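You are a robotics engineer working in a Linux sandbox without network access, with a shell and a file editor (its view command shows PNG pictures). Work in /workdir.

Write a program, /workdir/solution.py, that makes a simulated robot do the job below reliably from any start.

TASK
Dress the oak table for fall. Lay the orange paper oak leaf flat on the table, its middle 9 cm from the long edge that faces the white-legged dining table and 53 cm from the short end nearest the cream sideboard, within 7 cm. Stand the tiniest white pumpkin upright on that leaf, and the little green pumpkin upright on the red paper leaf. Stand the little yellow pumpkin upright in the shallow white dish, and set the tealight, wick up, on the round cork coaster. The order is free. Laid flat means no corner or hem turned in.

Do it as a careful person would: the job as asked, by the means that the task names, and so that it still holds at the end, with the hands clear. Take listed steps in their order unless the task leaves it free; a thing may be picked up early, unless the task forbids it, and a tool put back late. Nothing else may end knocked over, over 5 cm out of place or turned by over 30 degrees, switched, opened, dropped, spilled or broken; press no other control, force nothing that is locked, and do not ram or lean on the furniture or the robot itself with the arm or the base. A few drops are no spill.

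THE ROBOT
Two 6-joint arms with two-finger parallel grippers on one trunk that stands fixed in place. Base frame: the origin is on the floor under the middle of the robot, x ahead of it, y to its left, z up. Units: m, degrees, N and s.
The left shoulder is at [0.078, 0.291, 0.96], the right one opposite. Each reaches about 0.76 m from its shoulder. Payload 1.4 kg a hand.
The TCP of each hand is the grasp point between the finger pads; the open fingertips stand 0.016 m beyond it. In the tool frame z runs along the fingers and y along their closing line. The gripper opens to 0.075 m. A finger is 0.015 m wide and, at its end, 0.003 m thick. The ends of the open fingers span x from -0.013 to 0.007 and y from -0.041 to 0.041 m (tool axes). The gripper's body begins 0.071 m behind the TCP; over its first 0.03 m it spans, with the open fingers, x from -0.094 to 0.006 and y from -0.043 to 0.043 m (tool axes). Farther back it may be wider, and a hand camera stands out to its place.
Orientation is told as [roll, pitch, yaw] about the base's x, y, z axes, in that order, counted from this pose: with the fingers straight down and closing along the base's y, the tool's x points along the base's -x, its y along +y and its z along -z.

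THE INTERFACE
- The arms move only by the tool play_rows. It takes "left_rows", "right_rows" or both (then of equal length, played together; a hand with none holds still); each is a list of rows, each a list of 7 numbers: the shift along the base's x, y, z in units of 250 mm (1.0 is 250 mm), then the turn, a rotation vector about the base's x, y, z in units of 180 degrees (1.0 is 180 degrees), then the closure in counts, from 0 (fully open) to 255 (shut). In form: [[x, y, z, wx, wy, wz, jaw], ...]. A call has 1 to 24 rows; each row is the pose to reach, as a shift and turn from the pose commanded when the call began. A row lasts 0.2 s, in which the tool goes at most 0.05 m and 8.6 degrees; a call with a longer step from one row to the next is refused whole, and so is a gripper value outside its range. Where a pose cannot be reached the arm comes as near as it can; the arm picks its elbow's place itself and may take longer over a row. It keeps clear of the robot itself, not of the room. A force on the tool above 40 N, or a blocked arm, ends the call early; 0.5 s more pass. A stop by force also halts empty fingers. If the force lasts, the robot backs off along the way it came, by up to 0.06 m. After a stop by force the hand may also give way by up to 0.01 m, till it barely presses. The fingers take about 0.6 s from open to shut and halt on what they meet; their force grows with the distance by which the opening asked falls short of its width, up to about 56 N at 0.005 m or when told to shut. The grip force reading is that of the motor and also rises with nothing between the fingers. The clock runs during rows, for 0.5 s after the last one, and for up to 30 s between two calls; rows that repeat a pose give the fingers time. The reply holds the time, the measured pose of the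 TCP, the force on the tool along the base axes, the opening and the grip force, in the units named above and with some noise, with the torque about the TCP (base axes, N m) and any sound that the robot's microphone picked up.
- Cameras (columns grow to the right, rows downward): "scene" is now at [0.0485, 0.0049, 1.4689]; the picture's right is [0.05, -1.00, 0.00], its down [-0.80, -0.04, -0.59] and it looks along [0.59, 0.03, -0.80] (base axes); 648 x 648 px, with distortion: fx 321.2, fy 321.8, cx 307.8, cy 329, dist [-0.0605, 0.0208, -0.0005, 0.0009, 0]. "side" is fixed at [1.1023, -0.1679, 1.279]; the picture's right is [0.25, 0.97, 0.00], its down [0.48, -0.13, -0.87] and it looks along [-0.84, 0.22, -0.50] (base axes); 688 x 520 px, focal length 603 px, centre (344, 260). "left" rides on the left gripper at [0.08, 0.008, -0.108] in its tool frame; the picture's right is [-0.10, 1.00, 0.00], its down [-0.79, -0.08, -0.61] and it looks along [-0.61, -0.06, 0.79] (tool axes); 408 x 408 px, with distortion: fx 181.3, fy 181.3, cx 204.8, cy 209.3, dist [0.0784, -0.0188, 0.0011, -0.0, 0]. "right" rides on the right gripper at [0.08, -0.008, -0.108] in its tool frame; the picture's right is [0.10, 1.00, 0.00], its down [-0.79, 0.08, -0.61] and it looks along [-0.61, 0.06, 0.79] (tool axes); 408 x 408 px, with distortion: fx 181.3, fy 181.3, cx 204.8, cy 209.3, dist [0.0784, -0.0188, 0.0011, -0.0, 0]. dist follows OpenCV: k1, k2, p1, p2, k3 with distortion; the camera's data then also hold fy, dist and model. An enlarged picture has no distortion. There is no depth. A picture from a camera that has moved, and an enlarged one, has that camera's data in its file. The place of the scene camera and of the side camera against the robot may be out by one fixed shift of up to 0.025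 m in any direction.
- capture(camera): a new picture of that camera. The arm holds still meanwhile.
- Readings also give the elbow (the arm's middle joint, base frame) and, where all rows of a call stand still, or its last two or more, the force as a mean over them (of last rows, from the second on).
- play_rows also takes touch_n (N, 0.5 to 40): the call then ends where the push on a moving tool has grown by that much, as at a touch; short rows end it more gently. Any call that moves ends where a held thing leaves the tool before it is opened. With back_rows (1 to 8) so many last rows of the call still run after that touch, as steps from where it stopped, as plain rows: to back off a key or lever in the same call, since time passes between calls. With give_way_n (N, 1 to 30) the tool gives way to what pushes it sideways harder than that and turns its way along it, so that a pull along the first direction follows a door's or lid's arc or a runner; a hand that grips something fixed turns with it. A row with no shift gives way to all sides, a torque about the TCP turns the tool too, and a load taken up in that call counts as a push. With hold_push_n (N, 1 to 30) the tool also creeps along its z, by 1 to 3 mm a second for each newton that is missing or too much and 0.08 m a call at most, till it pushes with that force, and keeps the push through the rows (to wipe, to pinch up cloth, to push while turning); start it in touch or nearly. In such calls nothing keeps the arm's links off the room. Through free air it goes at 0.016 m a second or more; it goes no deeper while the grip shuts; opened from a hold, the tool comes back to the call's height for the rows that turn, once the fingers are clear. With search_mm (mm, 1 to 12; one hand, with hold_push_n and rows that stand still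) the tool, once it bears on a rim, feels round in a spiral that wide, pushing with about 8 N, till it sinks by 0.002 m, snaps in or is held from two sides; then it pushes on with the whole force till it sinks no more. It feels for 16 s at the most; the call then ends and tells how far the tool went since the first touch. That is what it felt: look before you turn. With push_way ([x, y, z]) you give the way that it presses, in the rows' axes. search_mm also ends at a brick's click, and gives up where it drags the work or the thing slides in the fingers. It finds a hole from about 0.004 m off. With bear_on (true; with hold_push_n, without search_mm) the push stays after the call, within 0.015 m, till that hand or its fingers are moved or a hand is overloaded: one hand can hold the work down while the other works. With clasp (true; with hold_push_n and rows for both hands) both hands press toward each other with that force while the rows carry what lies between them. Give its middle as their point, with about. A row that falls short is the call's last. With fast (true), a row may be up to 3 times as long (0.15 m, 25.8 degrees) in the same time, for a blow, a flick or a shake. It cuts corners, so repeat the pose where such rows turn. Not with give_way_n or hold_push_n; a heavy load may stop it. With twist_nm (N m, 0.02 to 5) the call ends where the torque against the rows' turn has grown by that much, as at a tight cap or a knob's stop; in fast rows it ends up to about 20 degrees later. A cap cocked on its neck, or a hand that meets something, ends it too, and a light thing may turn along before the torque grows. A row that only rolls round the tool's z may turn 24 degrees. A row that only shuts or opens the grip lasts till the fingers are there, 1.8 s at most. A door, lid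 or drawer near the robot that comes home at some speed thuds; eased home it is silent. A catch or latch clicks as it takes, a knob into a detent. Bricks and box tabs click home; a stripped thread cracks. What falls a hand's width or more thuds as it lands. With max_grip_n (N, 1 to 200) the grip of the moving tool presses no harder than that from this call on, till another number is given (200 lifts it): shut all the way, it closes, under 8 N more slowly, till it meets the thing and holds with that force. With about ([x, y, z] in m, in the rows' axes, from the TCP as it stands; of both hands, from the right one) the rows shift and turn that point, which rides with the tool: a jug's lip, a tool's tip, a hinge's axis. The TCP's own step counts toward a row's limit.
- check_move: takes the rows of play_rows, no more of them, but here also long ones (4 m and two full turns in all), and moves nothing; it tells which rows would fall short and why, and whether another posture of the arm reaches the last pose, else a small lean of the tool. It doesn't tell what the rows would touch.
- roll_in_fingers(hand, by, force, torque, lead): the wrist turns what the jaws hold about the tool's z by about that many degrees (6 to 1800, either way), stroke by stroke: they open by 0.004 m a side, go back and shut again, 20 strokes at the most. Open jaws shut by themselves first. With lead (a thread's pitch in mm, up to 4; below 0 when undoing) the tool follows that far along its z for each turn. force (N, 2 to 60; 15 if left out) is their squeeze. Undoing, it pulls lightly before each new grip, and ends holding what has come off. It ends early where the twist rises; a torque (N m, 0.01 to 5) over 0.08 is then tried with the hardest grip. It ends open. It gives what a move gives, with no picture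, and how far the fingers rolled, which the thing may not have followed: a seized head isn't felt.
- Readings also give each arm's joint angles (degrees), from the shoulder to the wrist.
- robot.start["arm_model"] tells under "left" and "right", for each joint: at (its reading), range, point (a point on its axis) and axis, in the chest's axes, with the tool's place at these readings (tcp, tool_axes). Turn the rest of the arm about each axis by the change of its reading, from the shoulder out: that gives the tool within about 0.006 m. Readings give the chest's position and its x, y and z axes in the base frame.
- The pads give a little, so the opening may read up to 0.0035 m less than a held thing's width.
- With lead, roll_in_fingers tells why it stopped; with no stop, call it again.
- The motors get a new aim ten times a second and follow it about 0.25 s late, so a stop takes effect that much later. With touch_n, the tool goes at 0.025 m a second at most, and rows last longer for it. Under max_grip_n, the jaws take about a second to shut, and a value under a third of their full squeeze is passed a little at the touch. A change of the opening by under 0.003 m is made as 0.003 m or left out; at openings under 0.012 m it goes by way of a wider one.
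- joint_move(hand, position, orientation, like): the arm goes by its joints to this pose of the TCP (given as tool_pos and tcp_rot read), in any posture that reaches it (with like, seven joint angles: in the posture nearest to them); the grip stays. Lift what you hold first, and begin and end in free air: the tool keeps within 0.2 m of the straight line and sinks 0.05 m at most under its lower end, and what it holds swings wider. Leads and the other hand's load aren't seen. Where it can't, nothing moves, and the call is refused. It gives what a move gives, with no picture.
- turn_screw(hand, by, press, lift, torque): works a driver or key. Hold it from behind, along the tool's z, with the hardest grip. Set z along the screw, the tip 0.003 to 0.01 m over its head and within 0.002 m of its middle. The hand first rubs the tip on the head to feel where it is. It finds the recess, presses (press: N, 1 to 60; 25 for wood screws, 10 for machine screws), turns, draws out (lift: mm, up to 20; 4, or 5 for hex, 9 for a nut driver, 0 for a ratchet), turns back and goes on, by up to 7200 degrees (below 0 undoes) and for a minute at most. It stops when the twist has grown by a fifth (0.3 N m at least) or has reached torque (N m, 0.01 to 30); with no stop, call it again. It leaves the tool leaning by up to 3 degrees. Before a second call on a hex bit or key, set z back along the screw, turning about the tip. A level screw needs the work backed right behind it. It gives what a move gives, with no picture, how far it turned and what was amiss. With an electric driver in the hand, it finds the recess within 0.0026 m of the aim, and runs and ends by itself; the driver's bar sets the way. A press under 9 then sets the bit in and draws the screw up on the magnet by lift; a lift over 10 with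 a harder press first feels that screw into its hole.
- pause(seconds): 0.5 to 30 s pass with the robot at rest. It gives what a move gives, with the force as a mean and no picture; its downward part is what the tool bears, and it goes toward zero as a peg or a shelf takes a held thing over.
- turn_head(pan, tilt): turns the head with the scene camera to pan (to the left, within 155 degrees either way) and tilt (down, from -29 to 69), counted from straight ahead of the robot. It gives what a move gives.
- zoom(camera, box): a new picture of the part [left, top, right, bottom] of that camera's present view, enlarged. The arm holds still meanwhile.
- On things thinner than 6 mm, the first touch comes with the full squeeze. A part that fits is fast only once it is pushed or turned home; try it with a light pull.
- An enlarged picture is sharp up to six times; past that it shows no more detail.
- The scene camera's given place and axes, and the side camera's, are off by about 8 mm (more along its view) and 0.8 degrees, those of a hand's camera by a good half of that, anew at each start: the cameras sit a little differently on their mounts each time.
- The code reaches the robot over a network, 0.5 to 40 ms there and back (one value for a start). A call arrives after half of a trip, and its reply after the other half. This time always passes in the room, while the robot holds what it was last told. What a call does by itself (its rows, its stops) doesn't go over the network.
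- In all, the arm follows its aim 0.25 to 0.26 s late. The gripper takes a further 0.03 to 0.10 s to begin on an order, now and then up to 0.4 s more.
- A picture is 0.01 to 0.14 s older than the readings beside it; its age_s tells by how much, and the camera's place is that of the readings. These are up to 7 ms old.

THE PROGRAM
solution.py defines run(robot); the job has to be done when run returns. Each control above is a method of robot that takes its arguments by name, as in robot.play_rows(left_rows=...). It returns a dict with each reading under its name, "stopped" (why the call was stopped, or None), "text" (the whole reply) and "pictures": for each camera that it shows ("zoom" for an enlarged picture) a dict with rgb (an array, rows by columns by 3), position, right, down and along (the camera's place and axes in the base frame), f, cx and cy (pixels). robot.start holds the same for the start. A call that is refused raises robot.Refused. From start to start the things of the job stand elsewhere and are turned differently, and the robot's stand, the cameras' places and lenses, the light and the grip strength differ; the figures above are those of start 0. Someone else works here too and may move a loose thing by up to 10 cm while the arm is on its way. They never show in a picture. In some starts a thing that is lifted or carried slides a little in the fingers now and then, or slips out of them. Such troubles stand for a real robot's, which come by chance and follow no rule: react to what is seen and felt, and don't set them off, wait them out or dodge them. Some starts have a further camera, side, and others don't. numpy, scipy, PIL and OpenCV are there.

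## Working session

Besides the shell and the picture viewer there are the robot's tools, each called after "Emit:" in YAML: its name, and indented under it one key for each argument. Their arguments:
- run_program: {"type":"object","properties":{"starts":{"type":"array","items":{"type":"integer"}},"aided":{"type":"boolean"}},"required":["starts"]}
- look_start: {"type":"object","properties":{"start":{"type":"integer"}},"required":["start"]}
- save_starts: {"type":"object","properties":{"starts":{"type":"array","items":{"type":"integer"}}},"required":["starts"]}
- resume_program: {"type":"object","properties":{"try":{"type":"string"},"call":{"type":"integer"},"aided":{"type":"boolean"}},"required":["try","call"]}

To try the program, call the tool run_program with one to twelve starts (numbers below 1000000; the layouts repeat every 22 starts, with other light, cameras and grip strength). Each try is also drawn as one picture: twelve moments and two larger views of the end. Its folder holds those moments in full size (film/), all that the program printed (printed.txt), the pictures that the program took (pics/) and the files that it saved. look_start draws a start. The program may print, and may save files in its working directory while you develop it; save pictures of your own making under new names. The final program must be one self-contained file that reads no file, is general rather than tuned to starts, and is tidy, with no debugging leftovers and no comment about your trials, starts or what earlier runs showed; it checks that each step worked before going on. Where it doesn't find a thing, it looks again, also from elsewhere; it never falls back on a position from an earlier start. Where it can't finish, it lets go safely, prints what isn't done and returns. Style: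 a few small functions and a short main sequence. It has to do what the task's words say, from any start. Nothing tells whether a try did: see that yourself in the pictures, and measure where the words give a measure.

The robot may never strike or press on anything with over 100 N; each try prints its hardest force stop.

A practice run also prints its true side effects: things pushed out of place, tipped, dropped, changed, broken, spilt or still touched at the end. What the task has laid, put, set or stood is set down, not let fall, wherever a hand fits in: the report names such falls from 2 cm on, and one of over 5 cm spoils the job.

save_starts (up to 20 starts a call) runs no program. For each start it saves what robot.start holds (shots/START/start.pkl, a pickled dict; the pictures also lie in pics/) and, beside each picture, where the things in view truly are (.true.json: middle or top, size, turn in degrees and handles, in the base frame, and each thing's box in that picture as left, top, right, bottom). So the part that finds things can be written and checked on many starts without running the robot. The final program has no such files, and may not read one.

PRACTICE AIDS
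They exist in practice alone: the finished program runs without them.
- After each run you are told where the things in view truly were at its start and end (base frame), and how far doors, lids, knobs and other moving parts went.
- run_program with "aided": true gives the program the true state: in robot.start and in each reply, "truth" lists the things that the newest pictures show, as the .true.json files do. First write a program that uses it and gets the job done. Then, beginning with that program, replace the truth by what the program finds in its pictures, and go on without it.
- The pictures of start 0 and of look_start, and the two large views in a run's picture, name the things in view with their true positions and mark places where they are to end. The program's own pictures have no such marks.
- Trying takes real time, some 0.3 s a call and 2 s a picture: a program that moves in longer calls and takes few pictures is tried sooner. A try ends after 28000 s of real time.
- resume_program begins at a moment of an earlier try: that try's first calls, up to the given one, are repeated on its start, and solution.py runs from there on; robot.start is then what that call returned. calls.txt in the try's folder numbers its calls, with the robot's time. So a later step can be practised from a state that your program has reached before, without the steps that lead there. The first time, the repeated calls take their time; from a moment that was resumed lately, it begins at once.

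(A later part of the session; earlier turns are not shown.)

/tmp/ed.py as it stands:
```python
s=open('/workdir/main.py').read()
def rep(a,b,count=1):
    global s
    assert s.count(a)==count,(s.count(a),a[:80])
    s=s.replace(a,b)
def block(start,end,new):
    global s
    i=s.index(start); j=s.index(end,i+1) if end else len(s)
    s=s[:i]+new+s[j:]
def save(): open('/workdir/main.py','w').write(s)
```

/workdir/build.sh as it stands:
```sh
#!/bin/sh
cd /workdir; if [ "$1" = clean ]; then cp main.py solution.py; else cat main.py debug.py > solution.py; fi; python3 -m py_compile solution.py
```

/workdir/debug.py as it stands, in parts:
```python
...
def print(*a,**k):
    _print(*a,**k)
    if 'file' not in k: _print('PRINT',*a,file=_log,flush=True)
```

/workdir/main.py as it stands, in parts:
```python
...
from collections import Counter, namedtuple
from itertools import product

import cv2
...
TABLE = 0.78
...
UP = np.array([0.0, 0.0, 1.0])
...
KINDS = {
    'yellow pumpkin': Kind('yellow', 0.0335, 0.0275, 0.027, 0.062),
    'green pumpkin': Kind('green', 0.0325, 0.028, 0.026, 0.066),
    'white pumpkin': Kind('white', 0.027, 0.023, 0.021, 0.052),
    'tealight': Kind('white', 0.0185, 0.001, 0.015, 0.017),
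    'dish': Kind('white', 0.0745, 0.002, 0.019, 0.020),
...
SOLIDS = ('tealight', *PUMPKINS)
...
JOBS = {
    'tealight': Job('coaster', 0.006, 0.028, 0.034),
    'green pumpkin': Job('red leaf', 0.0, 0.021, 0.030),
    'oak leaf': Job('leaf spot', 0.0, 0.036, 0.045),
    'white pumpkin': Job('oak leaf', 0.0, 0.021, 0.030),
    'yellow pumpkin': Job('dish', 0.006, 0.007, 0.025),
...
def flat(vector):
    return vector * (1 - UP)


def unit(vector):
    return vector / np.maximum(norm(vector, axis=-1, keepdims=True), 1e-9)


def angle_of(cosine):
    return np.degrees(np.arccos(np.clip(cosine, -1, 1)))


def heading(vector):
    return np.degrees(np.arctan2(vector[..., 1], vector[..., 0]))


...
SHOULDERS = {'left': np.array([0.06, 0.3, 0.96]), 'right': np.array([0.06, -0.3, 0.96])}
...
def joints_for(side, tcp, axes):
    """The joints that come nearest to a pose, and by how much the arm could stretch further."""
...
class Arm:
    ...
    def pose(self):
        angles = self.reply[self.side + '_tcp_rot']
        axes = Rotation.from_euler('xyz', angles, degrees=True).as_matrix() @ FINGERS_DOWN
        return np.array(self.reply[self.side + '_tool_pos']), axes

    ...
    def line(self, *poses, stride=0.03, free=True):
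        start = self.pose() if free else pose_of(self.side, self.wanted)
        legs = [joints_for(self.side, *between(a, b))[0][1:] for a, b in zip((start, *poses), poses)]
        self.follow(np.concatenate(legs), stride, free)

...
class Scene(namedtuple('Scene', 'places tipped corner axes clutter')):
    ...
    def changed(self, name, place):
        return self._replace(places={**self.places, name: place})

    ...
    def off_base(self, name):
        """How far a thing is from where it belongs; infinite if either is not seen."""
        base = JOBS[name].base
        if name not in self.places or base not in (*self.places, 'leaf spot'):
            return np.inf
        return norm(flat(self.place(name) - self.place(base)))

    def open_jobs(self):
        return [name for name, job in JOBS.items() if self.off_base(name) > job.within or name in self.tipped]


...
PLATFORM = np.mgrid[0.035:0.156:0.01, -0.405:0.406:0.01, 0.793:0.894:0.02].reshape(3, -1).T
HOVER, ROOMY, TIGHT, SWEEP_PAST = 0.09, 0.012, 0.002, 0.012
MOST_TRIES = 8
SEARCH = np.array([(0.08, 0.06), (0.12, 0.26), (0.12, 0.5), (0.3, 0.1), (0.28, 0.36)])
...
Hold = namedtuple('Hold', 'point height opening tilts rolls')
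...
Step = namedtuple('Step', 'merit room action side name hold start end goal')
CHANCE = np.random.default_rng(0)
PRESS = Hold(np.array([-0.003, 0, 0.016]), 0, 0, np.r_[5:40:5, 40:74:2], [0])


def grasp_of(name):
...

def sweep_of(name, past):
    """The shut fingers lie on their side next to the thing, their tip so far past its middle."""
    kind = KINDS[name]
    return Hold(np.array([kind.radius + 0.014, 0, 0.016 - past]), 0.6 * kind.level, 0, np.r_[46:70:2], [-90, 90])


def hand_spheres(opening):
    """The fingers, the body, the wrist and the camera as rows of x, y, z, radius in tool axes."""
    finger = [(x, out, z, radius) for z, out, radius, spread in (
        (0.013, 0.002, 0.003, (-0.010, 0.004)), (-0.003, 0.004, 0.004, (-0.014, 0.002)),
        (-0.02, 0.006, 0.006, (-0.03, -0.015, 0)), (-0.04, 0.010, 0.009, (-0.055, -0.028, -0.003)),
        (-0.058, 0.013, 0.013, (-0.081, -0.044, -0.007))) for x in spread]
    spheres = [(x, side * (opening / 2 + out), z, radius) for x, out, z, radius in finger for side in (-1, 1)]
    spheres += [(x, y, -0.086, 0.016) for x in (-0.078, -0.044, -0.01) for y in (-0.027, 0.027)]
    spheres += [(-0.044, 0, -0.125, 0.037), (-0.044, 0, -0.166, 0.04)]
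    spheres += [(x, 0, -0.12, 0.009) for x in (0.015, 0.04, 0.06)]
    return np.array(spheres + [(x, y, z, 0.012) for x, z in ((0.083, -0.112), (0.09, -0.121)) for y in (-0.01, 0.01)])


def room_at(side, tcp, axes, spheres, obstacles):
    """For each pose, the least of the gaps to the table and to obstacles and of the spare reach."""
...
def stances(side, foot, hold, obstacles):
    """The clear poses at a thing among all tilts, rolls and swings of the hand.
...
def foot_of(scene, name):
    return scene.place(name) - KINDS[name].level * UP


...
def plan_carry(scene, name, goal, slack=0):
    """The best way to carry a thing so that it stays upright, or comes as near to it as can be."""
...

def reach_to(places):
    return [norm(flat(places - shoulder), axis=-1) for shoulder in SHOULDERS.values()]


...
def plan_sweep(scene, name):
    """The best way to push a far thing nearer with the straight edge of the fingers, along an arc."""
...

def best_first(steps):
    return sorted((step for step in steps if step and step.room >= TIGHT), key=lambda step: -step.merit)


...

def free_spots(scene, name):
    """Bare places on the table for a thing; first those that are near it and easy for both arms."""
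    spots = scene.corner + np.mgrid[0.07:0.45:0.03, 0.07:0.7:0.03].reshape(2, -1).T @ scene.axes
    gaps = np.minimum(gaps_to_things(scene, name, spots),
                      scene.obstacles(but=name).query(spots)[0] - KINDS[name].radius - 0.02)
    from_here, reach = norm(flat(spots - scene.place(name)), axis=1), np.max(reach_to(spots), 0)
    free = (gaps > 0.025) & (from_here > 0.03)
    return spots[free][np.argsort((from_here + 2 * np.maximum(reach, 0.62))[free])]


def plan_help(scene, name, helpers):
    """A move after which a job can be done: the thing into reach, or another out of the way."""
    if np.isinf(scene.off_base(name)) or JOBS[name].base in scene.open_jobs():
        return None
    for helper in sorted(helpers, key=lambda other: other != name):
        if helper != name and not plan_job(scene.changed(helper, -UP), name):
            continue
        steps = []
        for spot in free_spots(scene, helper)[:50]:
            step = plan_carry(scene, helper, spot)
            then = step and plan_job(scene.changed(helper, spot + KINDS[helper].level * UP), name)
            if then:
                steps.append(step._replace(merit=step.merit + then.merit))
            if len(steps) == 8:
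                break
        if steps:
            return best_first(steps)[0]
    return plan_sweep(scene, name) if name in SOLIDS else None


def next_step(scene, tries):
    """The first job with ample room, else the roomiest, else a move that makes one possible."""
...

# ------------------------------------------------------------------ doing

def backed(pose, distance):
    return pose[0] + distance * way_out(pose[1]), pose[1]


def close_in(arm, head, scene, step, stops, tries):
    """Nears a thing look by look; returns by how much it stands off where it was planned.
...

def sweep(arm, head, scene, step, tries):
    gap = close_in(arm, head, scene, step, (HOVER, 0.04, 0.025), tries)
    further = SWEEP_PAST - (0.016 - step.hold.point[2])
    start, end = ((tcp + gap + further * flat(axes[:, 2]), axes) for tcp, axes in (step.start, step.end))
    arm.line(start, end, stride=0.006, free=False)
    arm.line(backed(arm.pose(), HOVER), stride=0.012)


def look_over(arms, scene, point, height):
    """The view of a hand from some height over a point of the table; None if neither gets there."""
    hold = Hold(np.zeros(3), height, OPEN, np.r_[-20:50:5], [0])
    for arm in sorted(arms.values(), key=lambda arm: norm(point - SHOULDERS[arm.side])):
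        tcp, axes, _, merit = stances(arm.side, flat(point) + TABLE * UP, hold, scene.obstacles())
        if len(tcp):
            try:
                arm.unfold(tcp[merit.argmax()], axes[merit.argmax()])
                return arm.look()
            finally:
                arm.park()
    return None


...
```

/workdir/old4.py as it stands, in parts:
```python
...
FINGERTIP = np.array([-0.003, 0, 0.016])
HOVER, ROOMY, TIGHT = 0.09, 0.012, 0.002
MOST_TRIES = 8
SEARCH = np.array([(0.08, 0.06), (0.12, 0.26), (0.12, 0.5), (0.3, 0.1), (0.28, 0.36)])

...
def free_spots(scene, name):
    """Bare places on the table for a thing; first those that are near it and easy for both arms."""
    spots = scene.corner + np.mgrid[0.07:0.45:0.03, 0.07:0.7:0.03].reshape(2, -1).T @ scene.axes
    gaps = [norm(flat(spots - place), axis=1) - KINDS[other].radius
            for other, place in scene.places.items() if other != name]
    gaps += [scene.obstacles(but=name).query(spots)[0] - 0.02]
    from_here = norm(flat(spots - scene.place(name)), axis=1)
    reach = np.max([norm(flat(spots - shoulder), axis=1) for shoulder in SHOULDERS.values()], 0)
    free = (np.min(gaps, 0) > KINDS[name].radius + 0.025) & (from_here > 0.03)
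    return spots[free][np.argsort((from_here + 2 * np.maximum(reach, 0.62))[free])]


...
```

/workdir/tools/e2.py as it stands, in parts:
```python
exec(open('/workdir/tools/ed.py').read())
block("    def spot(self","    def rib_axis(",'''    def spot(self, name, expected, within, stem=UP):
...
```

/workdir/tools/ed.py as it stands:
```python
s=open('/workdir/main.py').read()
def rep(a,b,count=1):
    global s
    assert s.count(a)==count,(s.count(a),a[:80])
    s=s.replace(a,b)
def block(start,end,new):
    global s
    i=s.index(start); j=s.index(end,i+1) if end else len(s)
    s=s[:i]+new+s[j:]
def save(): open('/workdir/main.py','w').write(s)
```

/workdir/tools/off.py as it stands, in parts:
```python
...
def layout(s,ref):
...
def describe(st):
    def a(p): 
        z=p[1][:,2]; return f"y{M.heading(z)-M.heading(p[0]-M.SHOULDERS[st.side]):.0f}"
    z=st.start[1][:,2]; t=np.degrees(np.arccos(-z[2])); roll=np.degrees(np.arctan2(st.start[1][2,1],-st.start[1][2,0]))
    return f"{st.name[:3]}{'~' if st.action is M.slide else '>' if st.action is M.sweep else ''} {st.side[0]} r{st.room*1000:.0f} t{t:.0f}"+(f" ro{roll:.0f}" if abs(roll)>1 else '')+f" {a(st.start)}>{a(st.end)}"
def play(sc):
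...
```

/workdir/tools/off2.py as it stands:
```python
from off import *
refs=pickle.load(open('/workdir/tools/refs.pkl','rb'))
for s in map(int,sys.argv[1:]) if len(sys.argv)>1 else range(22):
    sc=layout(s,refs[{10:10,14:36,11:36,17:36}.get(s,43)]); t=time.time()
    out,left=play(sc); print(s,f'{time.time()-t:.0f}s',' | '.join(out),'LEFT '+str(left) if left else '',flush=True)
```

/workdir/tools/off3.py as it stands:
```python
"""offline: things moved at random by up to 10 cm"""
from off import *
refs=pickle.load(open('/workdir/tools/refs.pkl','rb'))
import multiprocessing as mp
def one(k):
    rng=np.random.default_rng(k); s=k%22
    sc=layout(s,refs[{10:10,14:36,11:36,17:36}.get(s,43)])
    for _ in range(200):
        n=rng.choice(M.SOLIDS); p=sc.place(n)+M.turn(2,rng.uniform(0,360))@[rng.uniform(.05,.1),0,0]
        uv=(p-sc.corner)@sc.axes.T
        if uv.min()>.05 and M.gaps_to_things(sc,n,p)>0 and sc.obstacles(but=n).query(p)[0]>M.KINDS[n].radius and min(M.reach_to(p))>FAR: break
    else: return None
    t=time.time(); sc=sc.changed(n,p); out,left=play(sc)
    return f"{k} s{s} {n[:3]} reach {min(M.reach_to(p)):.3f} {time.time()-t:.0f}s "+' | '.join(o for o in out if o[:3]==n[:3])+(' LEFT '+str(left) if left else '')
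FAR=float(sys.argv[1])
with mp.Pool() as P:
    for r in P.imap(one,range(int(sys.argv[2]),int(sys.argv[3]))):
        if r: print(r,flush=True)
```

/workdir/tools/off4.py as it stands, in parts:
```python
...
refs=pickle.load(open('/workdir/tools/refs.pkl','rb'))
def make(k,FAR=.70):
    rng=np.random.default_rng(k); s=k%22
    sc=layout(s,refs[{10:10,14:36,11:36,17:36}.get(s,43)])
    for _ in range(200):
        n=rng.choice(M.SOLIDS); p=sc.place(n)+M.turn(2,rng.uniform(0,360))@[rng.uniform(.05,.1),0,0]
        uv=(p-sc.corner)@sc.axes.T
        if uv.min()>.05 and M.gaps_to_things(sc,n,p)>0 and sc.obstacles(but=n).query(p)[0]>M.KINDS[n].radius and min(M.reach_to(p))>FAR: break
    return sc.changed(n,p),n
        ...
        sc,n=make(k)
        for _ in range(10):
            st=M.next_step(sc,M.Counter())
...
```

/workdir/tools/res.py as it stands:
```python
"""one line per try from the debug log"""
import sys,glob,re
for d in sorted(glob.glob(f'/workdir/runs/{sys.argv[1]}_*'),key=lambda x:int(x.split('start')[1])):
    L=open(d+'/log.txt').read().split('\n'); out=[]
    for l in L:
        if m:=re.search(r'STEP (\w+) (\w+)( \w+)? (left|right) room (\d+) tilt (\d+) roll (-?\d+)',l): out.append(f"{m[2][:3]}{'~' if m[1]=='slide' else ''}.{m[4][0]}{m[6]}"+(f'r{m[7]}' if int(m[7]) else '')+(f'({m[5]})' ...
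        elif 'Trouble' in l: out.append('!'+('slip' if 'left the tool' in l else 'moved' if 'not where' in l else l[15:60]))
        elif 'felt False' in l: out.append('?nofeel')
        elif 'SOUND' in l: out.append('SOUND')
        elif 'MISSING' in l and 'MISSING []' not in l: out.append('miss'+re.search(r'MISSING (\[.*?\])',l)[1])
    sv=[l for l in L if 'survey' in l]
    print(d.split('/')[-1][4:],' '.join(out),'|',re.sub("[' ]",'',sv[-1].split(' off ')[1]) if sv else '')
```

```bash
cd /workdir; cat > /tmp/e.py <<'EOF'
exec(open('/workdir/tools/ed.py').read())
rep("from itertools import product\n","")
block("def sweep_of(name, past):","def hand_spheres","")
rep("HOVER, ROOMY, TIGHT, SWEEP_PAST = 0.09, 0.012, 0.002, 0.012\nMOST_TRIES = 8","HOVER, ROOMY, TIGHT = 0.09, 0.012, 0.002\nSTROKE = 0.04\nMOST_TRIES = 10")
rep("PRESS = Hold(np.array([-0.003, 0, 0.016]), 0, 0, np.r_[5:40:5, 40:74:2], [0])\n",
"""PRESS = Hold(np.array([-0.003, 0, 0.016]), 0, 0, np.r_[5:40:5, 40:74:2], [0])
RAKE = Hold(PRESS.point, 0.009, 0, np.r_[56:70:2], [-90, 90])
""")
block("def reach_to(places):","def best_first(steps):",'''def plan_rake(scene, name):
    """The best way to draw a low thing nearer under shut fingers that lie on their side across it."""
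    obstacles, foot, steps = scene.obstacles(but=name, also='coaster'), foot_of(scene, name), []
    for side, shoulder in SHOULDERS.items():
        tcp, axes, room, merit = stances(side, foot + 0.008 * unit(flat(shoulder - foot)), RAKE, obstacles)
        if len(tcp) and norm(flat(foot - shoulder)) > 0.66:
            outward, past = stretch_from(side, tcp, axes)
            least = np.min([room_at(side, tcp + by[:, None] * outward, axes, hand_spheres(0), obstacles)
                            for by in (past, past - STROKE / 2, past - STROKE)], 0)
            total = np.minimum(room, least) + merit - room + past + 0.05 * outward @ unit(foot - shoulder)
            best = np.argmax(total - (least < TIGHT))
            steps.append(Step(total[best], least[best], rake, side, name, RAKE, (tcp[best], axes[best]), None,
                              foot - past[best] * outward[best]))
    return next(iter(best_first(steps)), None)


def stretch_from(side, tcp, axes):
    """The level direction of the fingers, and how much of a stroke the arm can go on that way."""
    return unit(flat(axes[..., 2])), np.minimum(joints_for(side, tcp, axes)[1], STROKE)


''')
block("    gaps = np.minimum(gaps_to_things(scene, name, spots),","\n\ndef plan_help",'''    gaps = [norm(flat(spots - place), axis=1) - KINDS[other].radius
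            for other, place in scene.places.items() if other != name]
    gaps += [scene.obstacles(but=name).query(spots)[0] - 0.02]
    from_here = norm(flat(spots - scene.place(name)), axis=1)
    reach = np.max([norm(flat(spots - shoulder), axis=1) for shoulder in SHOULDERS.values()], 0)
    free = (np.min(gaps, 0) > KINDS[name].radius + 0.025) & (from_here > 0.03)
    return spots[free][np.argsort((from_here + 2 * np.maximum(reach, 0.62))[free])]
''')
rep("return plan_sweep(scene, name) if name in SOLIDS else None","return plan_rake(scene, name) if name == 'tealight' else None")
block("def sweep(arm, head","def look_over",'''def rake(arm, head, scene, step, tries):
    """The less the fingers get past the thing, the less it follows them, and the more strokes it takes."""
    gap = close_in(arm, head, scene, step, (HOVER, 0.05, 0.03), tries)
    tcp, axes = step.start[0] + gap, step.start[1]
    outward, past = stretch_from(arm.side, tcp, axes)
    far, near = tcp + past * outward, tcp + (past - STROKE) * outward
    for _ in range(1 + int((STROKE - past) / 0.006)):
        arm.line((far + 0.028 * UP, axes), stride=0.012)
        arm.line((far, axes), (near, axes), stride=0.004, free=False)
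        arm.line((near + 0.028 * UP, axes), stride=0.012)
    arm.line(backed(arm.pose(), HOVER), stride=0.012)


''')
save()
EOF
python3 /tmp/e.py; cd tools; sed -i 's/M.sweep/M.rake/; s/>{a(st.end)}/>{a(st.end or st.start)}/' off.py
cat > /tmp/h.py <<'EOF'
def reach_to(p): return [np.linalg.norm(M.flat(p-s),axis=-1) for s in M.SHOULDERS.values()]
def gaps_to_things(sc,n,p): return min(np.linalg.norm(M.flat(p-q))-M.KINDS[n].radius-M.KINDS[o].radius for o,q in sc.places.items() if o!=n)
EOF
sed -i '/^def describe/{
e cat /tmp/h.py
}' off.py; sed -i 's/M\.gaps_to_things/gaps_to_things/; s/M\.reach_to/reach_to/g' off3.py off4.py; sed -i 's/range(10):/range(14):/' off.py
export OMP_NUM_THREADS=1; python3 off2.py 10; timeout 550 python3 off3.py .70 0 44 | grep tea
```

```text
10 13s gre l r24 t20 y0>y0 | yel l r16 t20 y61>y-10 | oak~ r r6 t48 y0>y-13 o12 | whi r r24 t35 y-0>y0 | tea> l r4 t68 ro-90 y10>y10 o218 | tea> l r4 t68 ro-90 y10>y10 o219 LEFT ['tealight']
2 s2 tea reach 0.740 12s  LEFT ['tealight']
3 s3 tea reach 0.745 9s  LEFT ['tealight']
7 s7 tea reach 0.710 13s tea> r r13 t56 ro-90 y10>y10 o161 | tea r r16 t46 y0>y-0
10 s10 tea reach 0.709 13s tea> r r6 t64 ro90 y20>y20 o298 | tea r r9 t48 y0>y0 o270 | tea l r24 t40 y20>y0
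14 s14 tea reach 0.706 14s tea r r3 t52 y0>y10
18 s18 tea reach 0.729 13s tea> r r9 t64 ro90 y-10>y-10 o121 | tea r r9 t50 y-0>y0
22 s0 tea reach 0.727 11s tea> r r11 t64 ro90 y-21>y-21 o139 | tea r r9 t50 y0>y0 o7
24 s2 tea reach 0.731 12s tea> r r7 t64 ro-90 y10>y10 o184 | tea r r7 t50 y-10>y-0
25 s3 tea reach 0.729 12s tea> r r9 t64 ro90 y-10>y-10 o117 | tea r r3 t52 y0>y0 o28
29 s7 tea reach 0.735 13s tea> r r6 t66 ro-90 y10>y10 o194 | tea r r6 t50 y-0>y0
32 s10 tea reach 0.716 11s tea> l r15 t62 ro90 y-10>y-10 o102 | tea l r14 t48 y0>y10
34 s12 tea reach 0.711 13s tea> r r18 t60 ro90 y-10>y-10 o93 | tea l r3 t52 y0>y-0
36 s14 tea reach 0.715 15s tea> r r8 t58 ro-90 y10>y10 o297 | tea r r4 t48 y-20>y0
40 s18 tea reach 0.730 13s tea> r r8 t64 ro90 y-10>y-10 o71 | tea r r9 t50 y-10>y0
```

```bash
cd /workdir/tools; export OMP_NUM_THREADS=1; cat > /tmp/d.py <<'EOF'
import sys; sys.path.insert(0,'/workdir/tools')
from off4 import *
for k in (2,3,'L10'):
    sc=layout(10,refs[10]) if k=='L10' else make(k)[0]
    for _ in range(4):
        st=M.next_step(sc,M.Counter()); sc=sc.changed(st.name,st.goal+M.KINDS[st.name].level*M.UP)
    n='tealight'; ob=sc.obstacles(but=n,also='coaster'); foot=M.foot_of(sc,n); side='right'; S=M.SHOULDERS[side]
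    for o in (ob,M.cKDTree([[9,9,9]])):
        tcp,axes,room,merit=M.stances(side,foot+.008*M.unit(M.flat(S-foot)),M.RAKE,o)
        print(k,len(tcp))
        if len(tcp):
            out,past=M.stretch_from(side,tcp,axes)
            L=[M.room_at(side,tcp+by[:,None]*out,axes,M.hand_spheres(0),o) for by in (past,past-.02,past-.04)]
            for i in np.argsort(-past)[:4]: print('  ',round(past[i]*1000),round(room[i]*1000),[round(l[i]*1000) for l in L],round(M.angle_of(-axes[i,2,2])),round(axes[i,2,1]),round(M.heading(out[i])-M.heading(foot-S)))
EOF
python3 /tmp/d.py
```

```text
2 6
   29 3 [5, 8, -3] 62 -1 10
   25 3 [5, 7, -4] 60 -1 10
   21 4 [5, 5, -4] 58 -1 10
   17 6 [5, 4, -4] 56 -1 10
2 74
   37 4 [4, 4, 4] 68 -1 10
   37 4 [4, 4, 4] 68 1 -10
   35 4 [4, 4, 4] 68 1 -20
   35 4 [4, 4, 4] 68 -1 20
3 1
   11 3 [6, -1, -12] 56 -1 20
3 68
   32 4 [4, 4, 4] 68 -1 10
   32 4 [4, 4, 4] 68 1 -10
   31 4 [4, 4, 4] 68 1 -20
   31 4 [4, 4, 4] 68 -1 20
L10 7
   7 4 [4, 4, -8] 68 -1 10
   5 7 [5, 5, -9] 66 -1 10
   2 7 [5, 3, -10] 64 -1 10
   1 4 [4, -1, -3] 68 -1 0
L10 22
   7 4 [4, 4, 4] 68 1 -10
   7 4 [4, 4, 4] 68 -1 10
   6 4 [4, 4, 4] 68 -1 20
   6 4 [4, 4, 4] 68 1 -20
```

```bash
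cd /workdir; cat > /tmp/e.py <<'EOF'
exec(open('/workdir/tools/ed.py').read())
rep("    return next(iter(best_first(steps)), None)\n","    return best_step(steps)\n",2)
block("def best_first(steps):","def free_spots",'''def best_first(steps):
    return sorted((step for step in steps if step.room >= TIGHT), key=lambda step: -step.merit)


def best_step(steps):
    return next(iter(best_first(steps)), None)


''')
block("def plan_help(scene","# ------------------------------------------------------------------ doing",'''def plan_aside(scene, name, plan_then, job):
    """The best move of a thing to a bare spot, after which `plan_then` finds a step for the job."""
    steps = []
    for spot in free_spots(scene, name)[:50]:
        step = plan_carry(scene, name, spot)
        if then := step and plan_then(scene.changed(name, spot + KINDS[name].level * UP), job):
            steps.append(step._replace(merit=(step.merit + then.merit) / 2 - 0.03))
        if len(steps) == 8:
            break
    return best_step(steps)


def plan_onto_base(scene, name):
    plan = plan_slide if name == 'oak leaf' else plan_carry
    return plan(scene, name, scene.seat(name), JOBS[name].slack)


def plan_job(scene, name):
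    """A job in one step; else its first step, to where the other arm takes over or into reach."""
    if np.isinf(scene.off_base(name)) or JOBS[name].base in scene.open_jobs():
        return None
    if name not in SOLIDS:
        return plan_onto_base(scene, name)
    if any(norm(flat(place - scene.seat(name))) < KINDS[name].radius + KINDS[other].radius
           for other, place in scene.places.items() if other != name and other in SOLIDS):
        return None
    return (plan_onto_base(scene, name) or plan_aside(scene, name, plan_onto_base, name)
            or name == 'tealight' and plan_rake(scene, name))


def next_step(scene, tries):
    """The first job that gains nothing by waiting, else the best; else a move that clears the way."""
    movable = [name for name in JOBS if name in scene.places and tries[name] < MOST_TRIES]
    jobs, waiting = [name for name in scene.open_jobs() if name in movable], []
    for name in jobs:
        if step := plan_job(scene, name):
            later = plan_job(scene.with_others_done(name), name)
            if not later or later.merit < step.merit + 0.003:
                return step
            waiting.append(step)
    clearing = (plan_aside(scene, other, plan_job, name) for name in jobs for other in movable
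                if other != name and other in SOLIDS and plan_job(scene.changed(other, -UP), name))
    return best_step(waiting) or next(filter(None, clearing), None)


''')
rep('''    def open_jobs(self):
        return [name for name, job in JOBS.items() if self.off_base(name) > job.within or name in self.tipped]
''','''    def seat(self, name):
        return flat(self.place(JOBS[name].base)) + (TABLE + JOBS[name].seat) * UP

    def open_jobs(self):
        return [name for name, job in JOBS.items() if self.off_base(name) > job.within or name in self.tipped]

    def with_others_done(self, but):
        scene = self
        for name in self.open_jobs():
            if but not in (name, JOBS[name].base) and np.isfinite(self.off_base(name)):
                scene = scene.changed(name, scene.seat(name) + KINDS[name].level * UP)
        return scene
''')
rep('''    for side, shoulder in SHOULDERS.items():
        tcp, axes, room, merit = stances(side, foot + 0.008 * unit(flat(shoulder - foot)), RAKE, obstacles)
        if len(tcp) and norm(flat(foot - shoulder)) > 0.66:
''','''    if min(norm(flat(foot - shoulder)) for shoulder in SHOULDERS.values()) < 0.675:
        return None
    for side, shoulder in SHOULDERS.items():
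        tcp, axes, room, merit = stances(side, foot + 0.008 * unit(flat(shoulder - foot)), RAKE, obstacles)
        if len(tcp):
''')
rep("total = np.minimum(room, least) + merit - room + past + 0.05 * outward @ unit(foot - shoulder)",
    "total = np.minimum(room, least) + merit - room + past + 0.05 * outward @ unit(foot - shoulder) - 0.15")
rep("foot - past[best] * outward[best]))","foot - max(past[best], 0.015) * outward[best]))")
save()
EOF
python3 /tmp/e.py; cd tools; export OMP_NUM_THREADS=1; (python3 off2.py 0 1 2 3 4 5 6 7 8 9 10 > /tmp/o1 & python3 off2.py 11 12 13 14 15 16 17 18 19 20 21 > /tmp/o2; wait); cat /tmp/o1 /tmp/o2 | sed 's/ y[-0-9]*>y[-0-9]*//g'
```

```text
0 25s tea r r14 t48 o7 | gre l r24 t40 | oak~ r r24 t25 | whi r r24 t20 | yel l r16 t20 
1 23s tea l r24 t35 | gre l r24 t20 | oak~ r r24 t20 | whi l r24 t20 | yel l r16 t15 
2 27s tea r r12 t48 o7 | gre l r24 t35 | oak~ r r24 t20 | whi r r24 t20 | yel l r16 t20 
3 24s tea r r14 t46 o276 | tea l r10 t48 o7 | gre l r24 t35 | oak~ r r24 t20 | whi r r24 t25 | yel l r16 t20 
4 23s tea r r7 t50 o14 | gre l r24 t50 ro30 | oak~ r r24 t20 | whi r r24 t40 | yel l r16 t20 
5 27s tea l r16 t46 | gre l r24 t25 | oak~ r r24 t20 | whi r r24 t20 | yel l r16 t25 
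6 27s tea r r14 t48 | gre l r22 t35 | oak~ r r24 t20 | whi r r24 t20 | yel l r16 t20 
7 28s tea r r16 t46 | gre l r24 t35 | oak~ r r24 t15 | whi r r24 t20 | yel l r16 t20 
8 28s tea r r23 t44 o7 | gre l r24 t35 | oak~ r r24 t20 | whi r r24 t20 | yel l r16 t20 
9 27s tea r r19 t46 | gre l r21 t50 | oak~ r r24 t15 o24 | whi r r24 t20 | yel l r16 t20 
10 33s tea> r r2 t66 ro90 o216 | tea> r r5 t64 ro90 o217 | tea> r r5 t64 ro90 o220 | tea> r r10 t60 ro90 o231 | tea r r11 t48 o171 | tea l r24 t40 | gre l r24 t20 | oak~ r r6 t48 o12 | whi r r24 t35 | yel l r16 t20 
11 26s tea r r24 t35 | gre l r24 t25 | oak~ r r24 t20 | whi r r24 t20 | yel l r16 t20 
12 23s tea l r9 t50 o7 | gre l r24 t48 | oak~ r r24 t20 | whi l r24 t30 | yel l r16 t20 
13 22s gre l r24 t25 | oak~ r r24 t20 | whi r r24 t25 | tea r r20 t42 | yel l r16 t20 
14 25s tea r r19 t42 | gre l r24 t25 | oak~ r r24 t20 | whi r r24 t20 | yel l r16 t20 
15 13s tea r r3 t52 o28 | gre l r6 t56 ro30 | oak~ r r24 t20 | whi l r24 t35 | yel l r16 t20 
16 23s tea r r18 t42 | gre l r24 t35 | oak~ r r24 t20 | whi r r24 t20 | yel l r16 t20 
17 25s tea r r24 t35 | gre l r24 t30 | oak~ r r24 t15 | whi r r24 t20 | yel l r16 t20 
18 26s tea r r19 t46 | gre l r22 t30 | oak~ r r24 t15 | whi r r24 t20 | yel l r16 t20 
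19 11s tea l r24 t15 | gre l r24 t20 | oak~ l r24 t30 | whi l r24 t20 | yel l r16 t5 
20 22s tea r r7 t50 o14 | gre l r7 t56 ro30 | oak~ r r24 t20 | whi r r24 t20 | yel l r16 t20 
21 28s tea r r16 t46 | gre l r24 t30 | oak~ r r24 t20 o36 | whi r r24 t20 | yel l r16 t20 
```

```bash
cd /workdir; sed -i "s/{'~' if m\[1\]=='slide' else ''}/{'~' if m[1]=='slide' else '>' if m[1]=='rake' else ''}/" tools/res.py; ./build.sh
```

```text
(no output)
```

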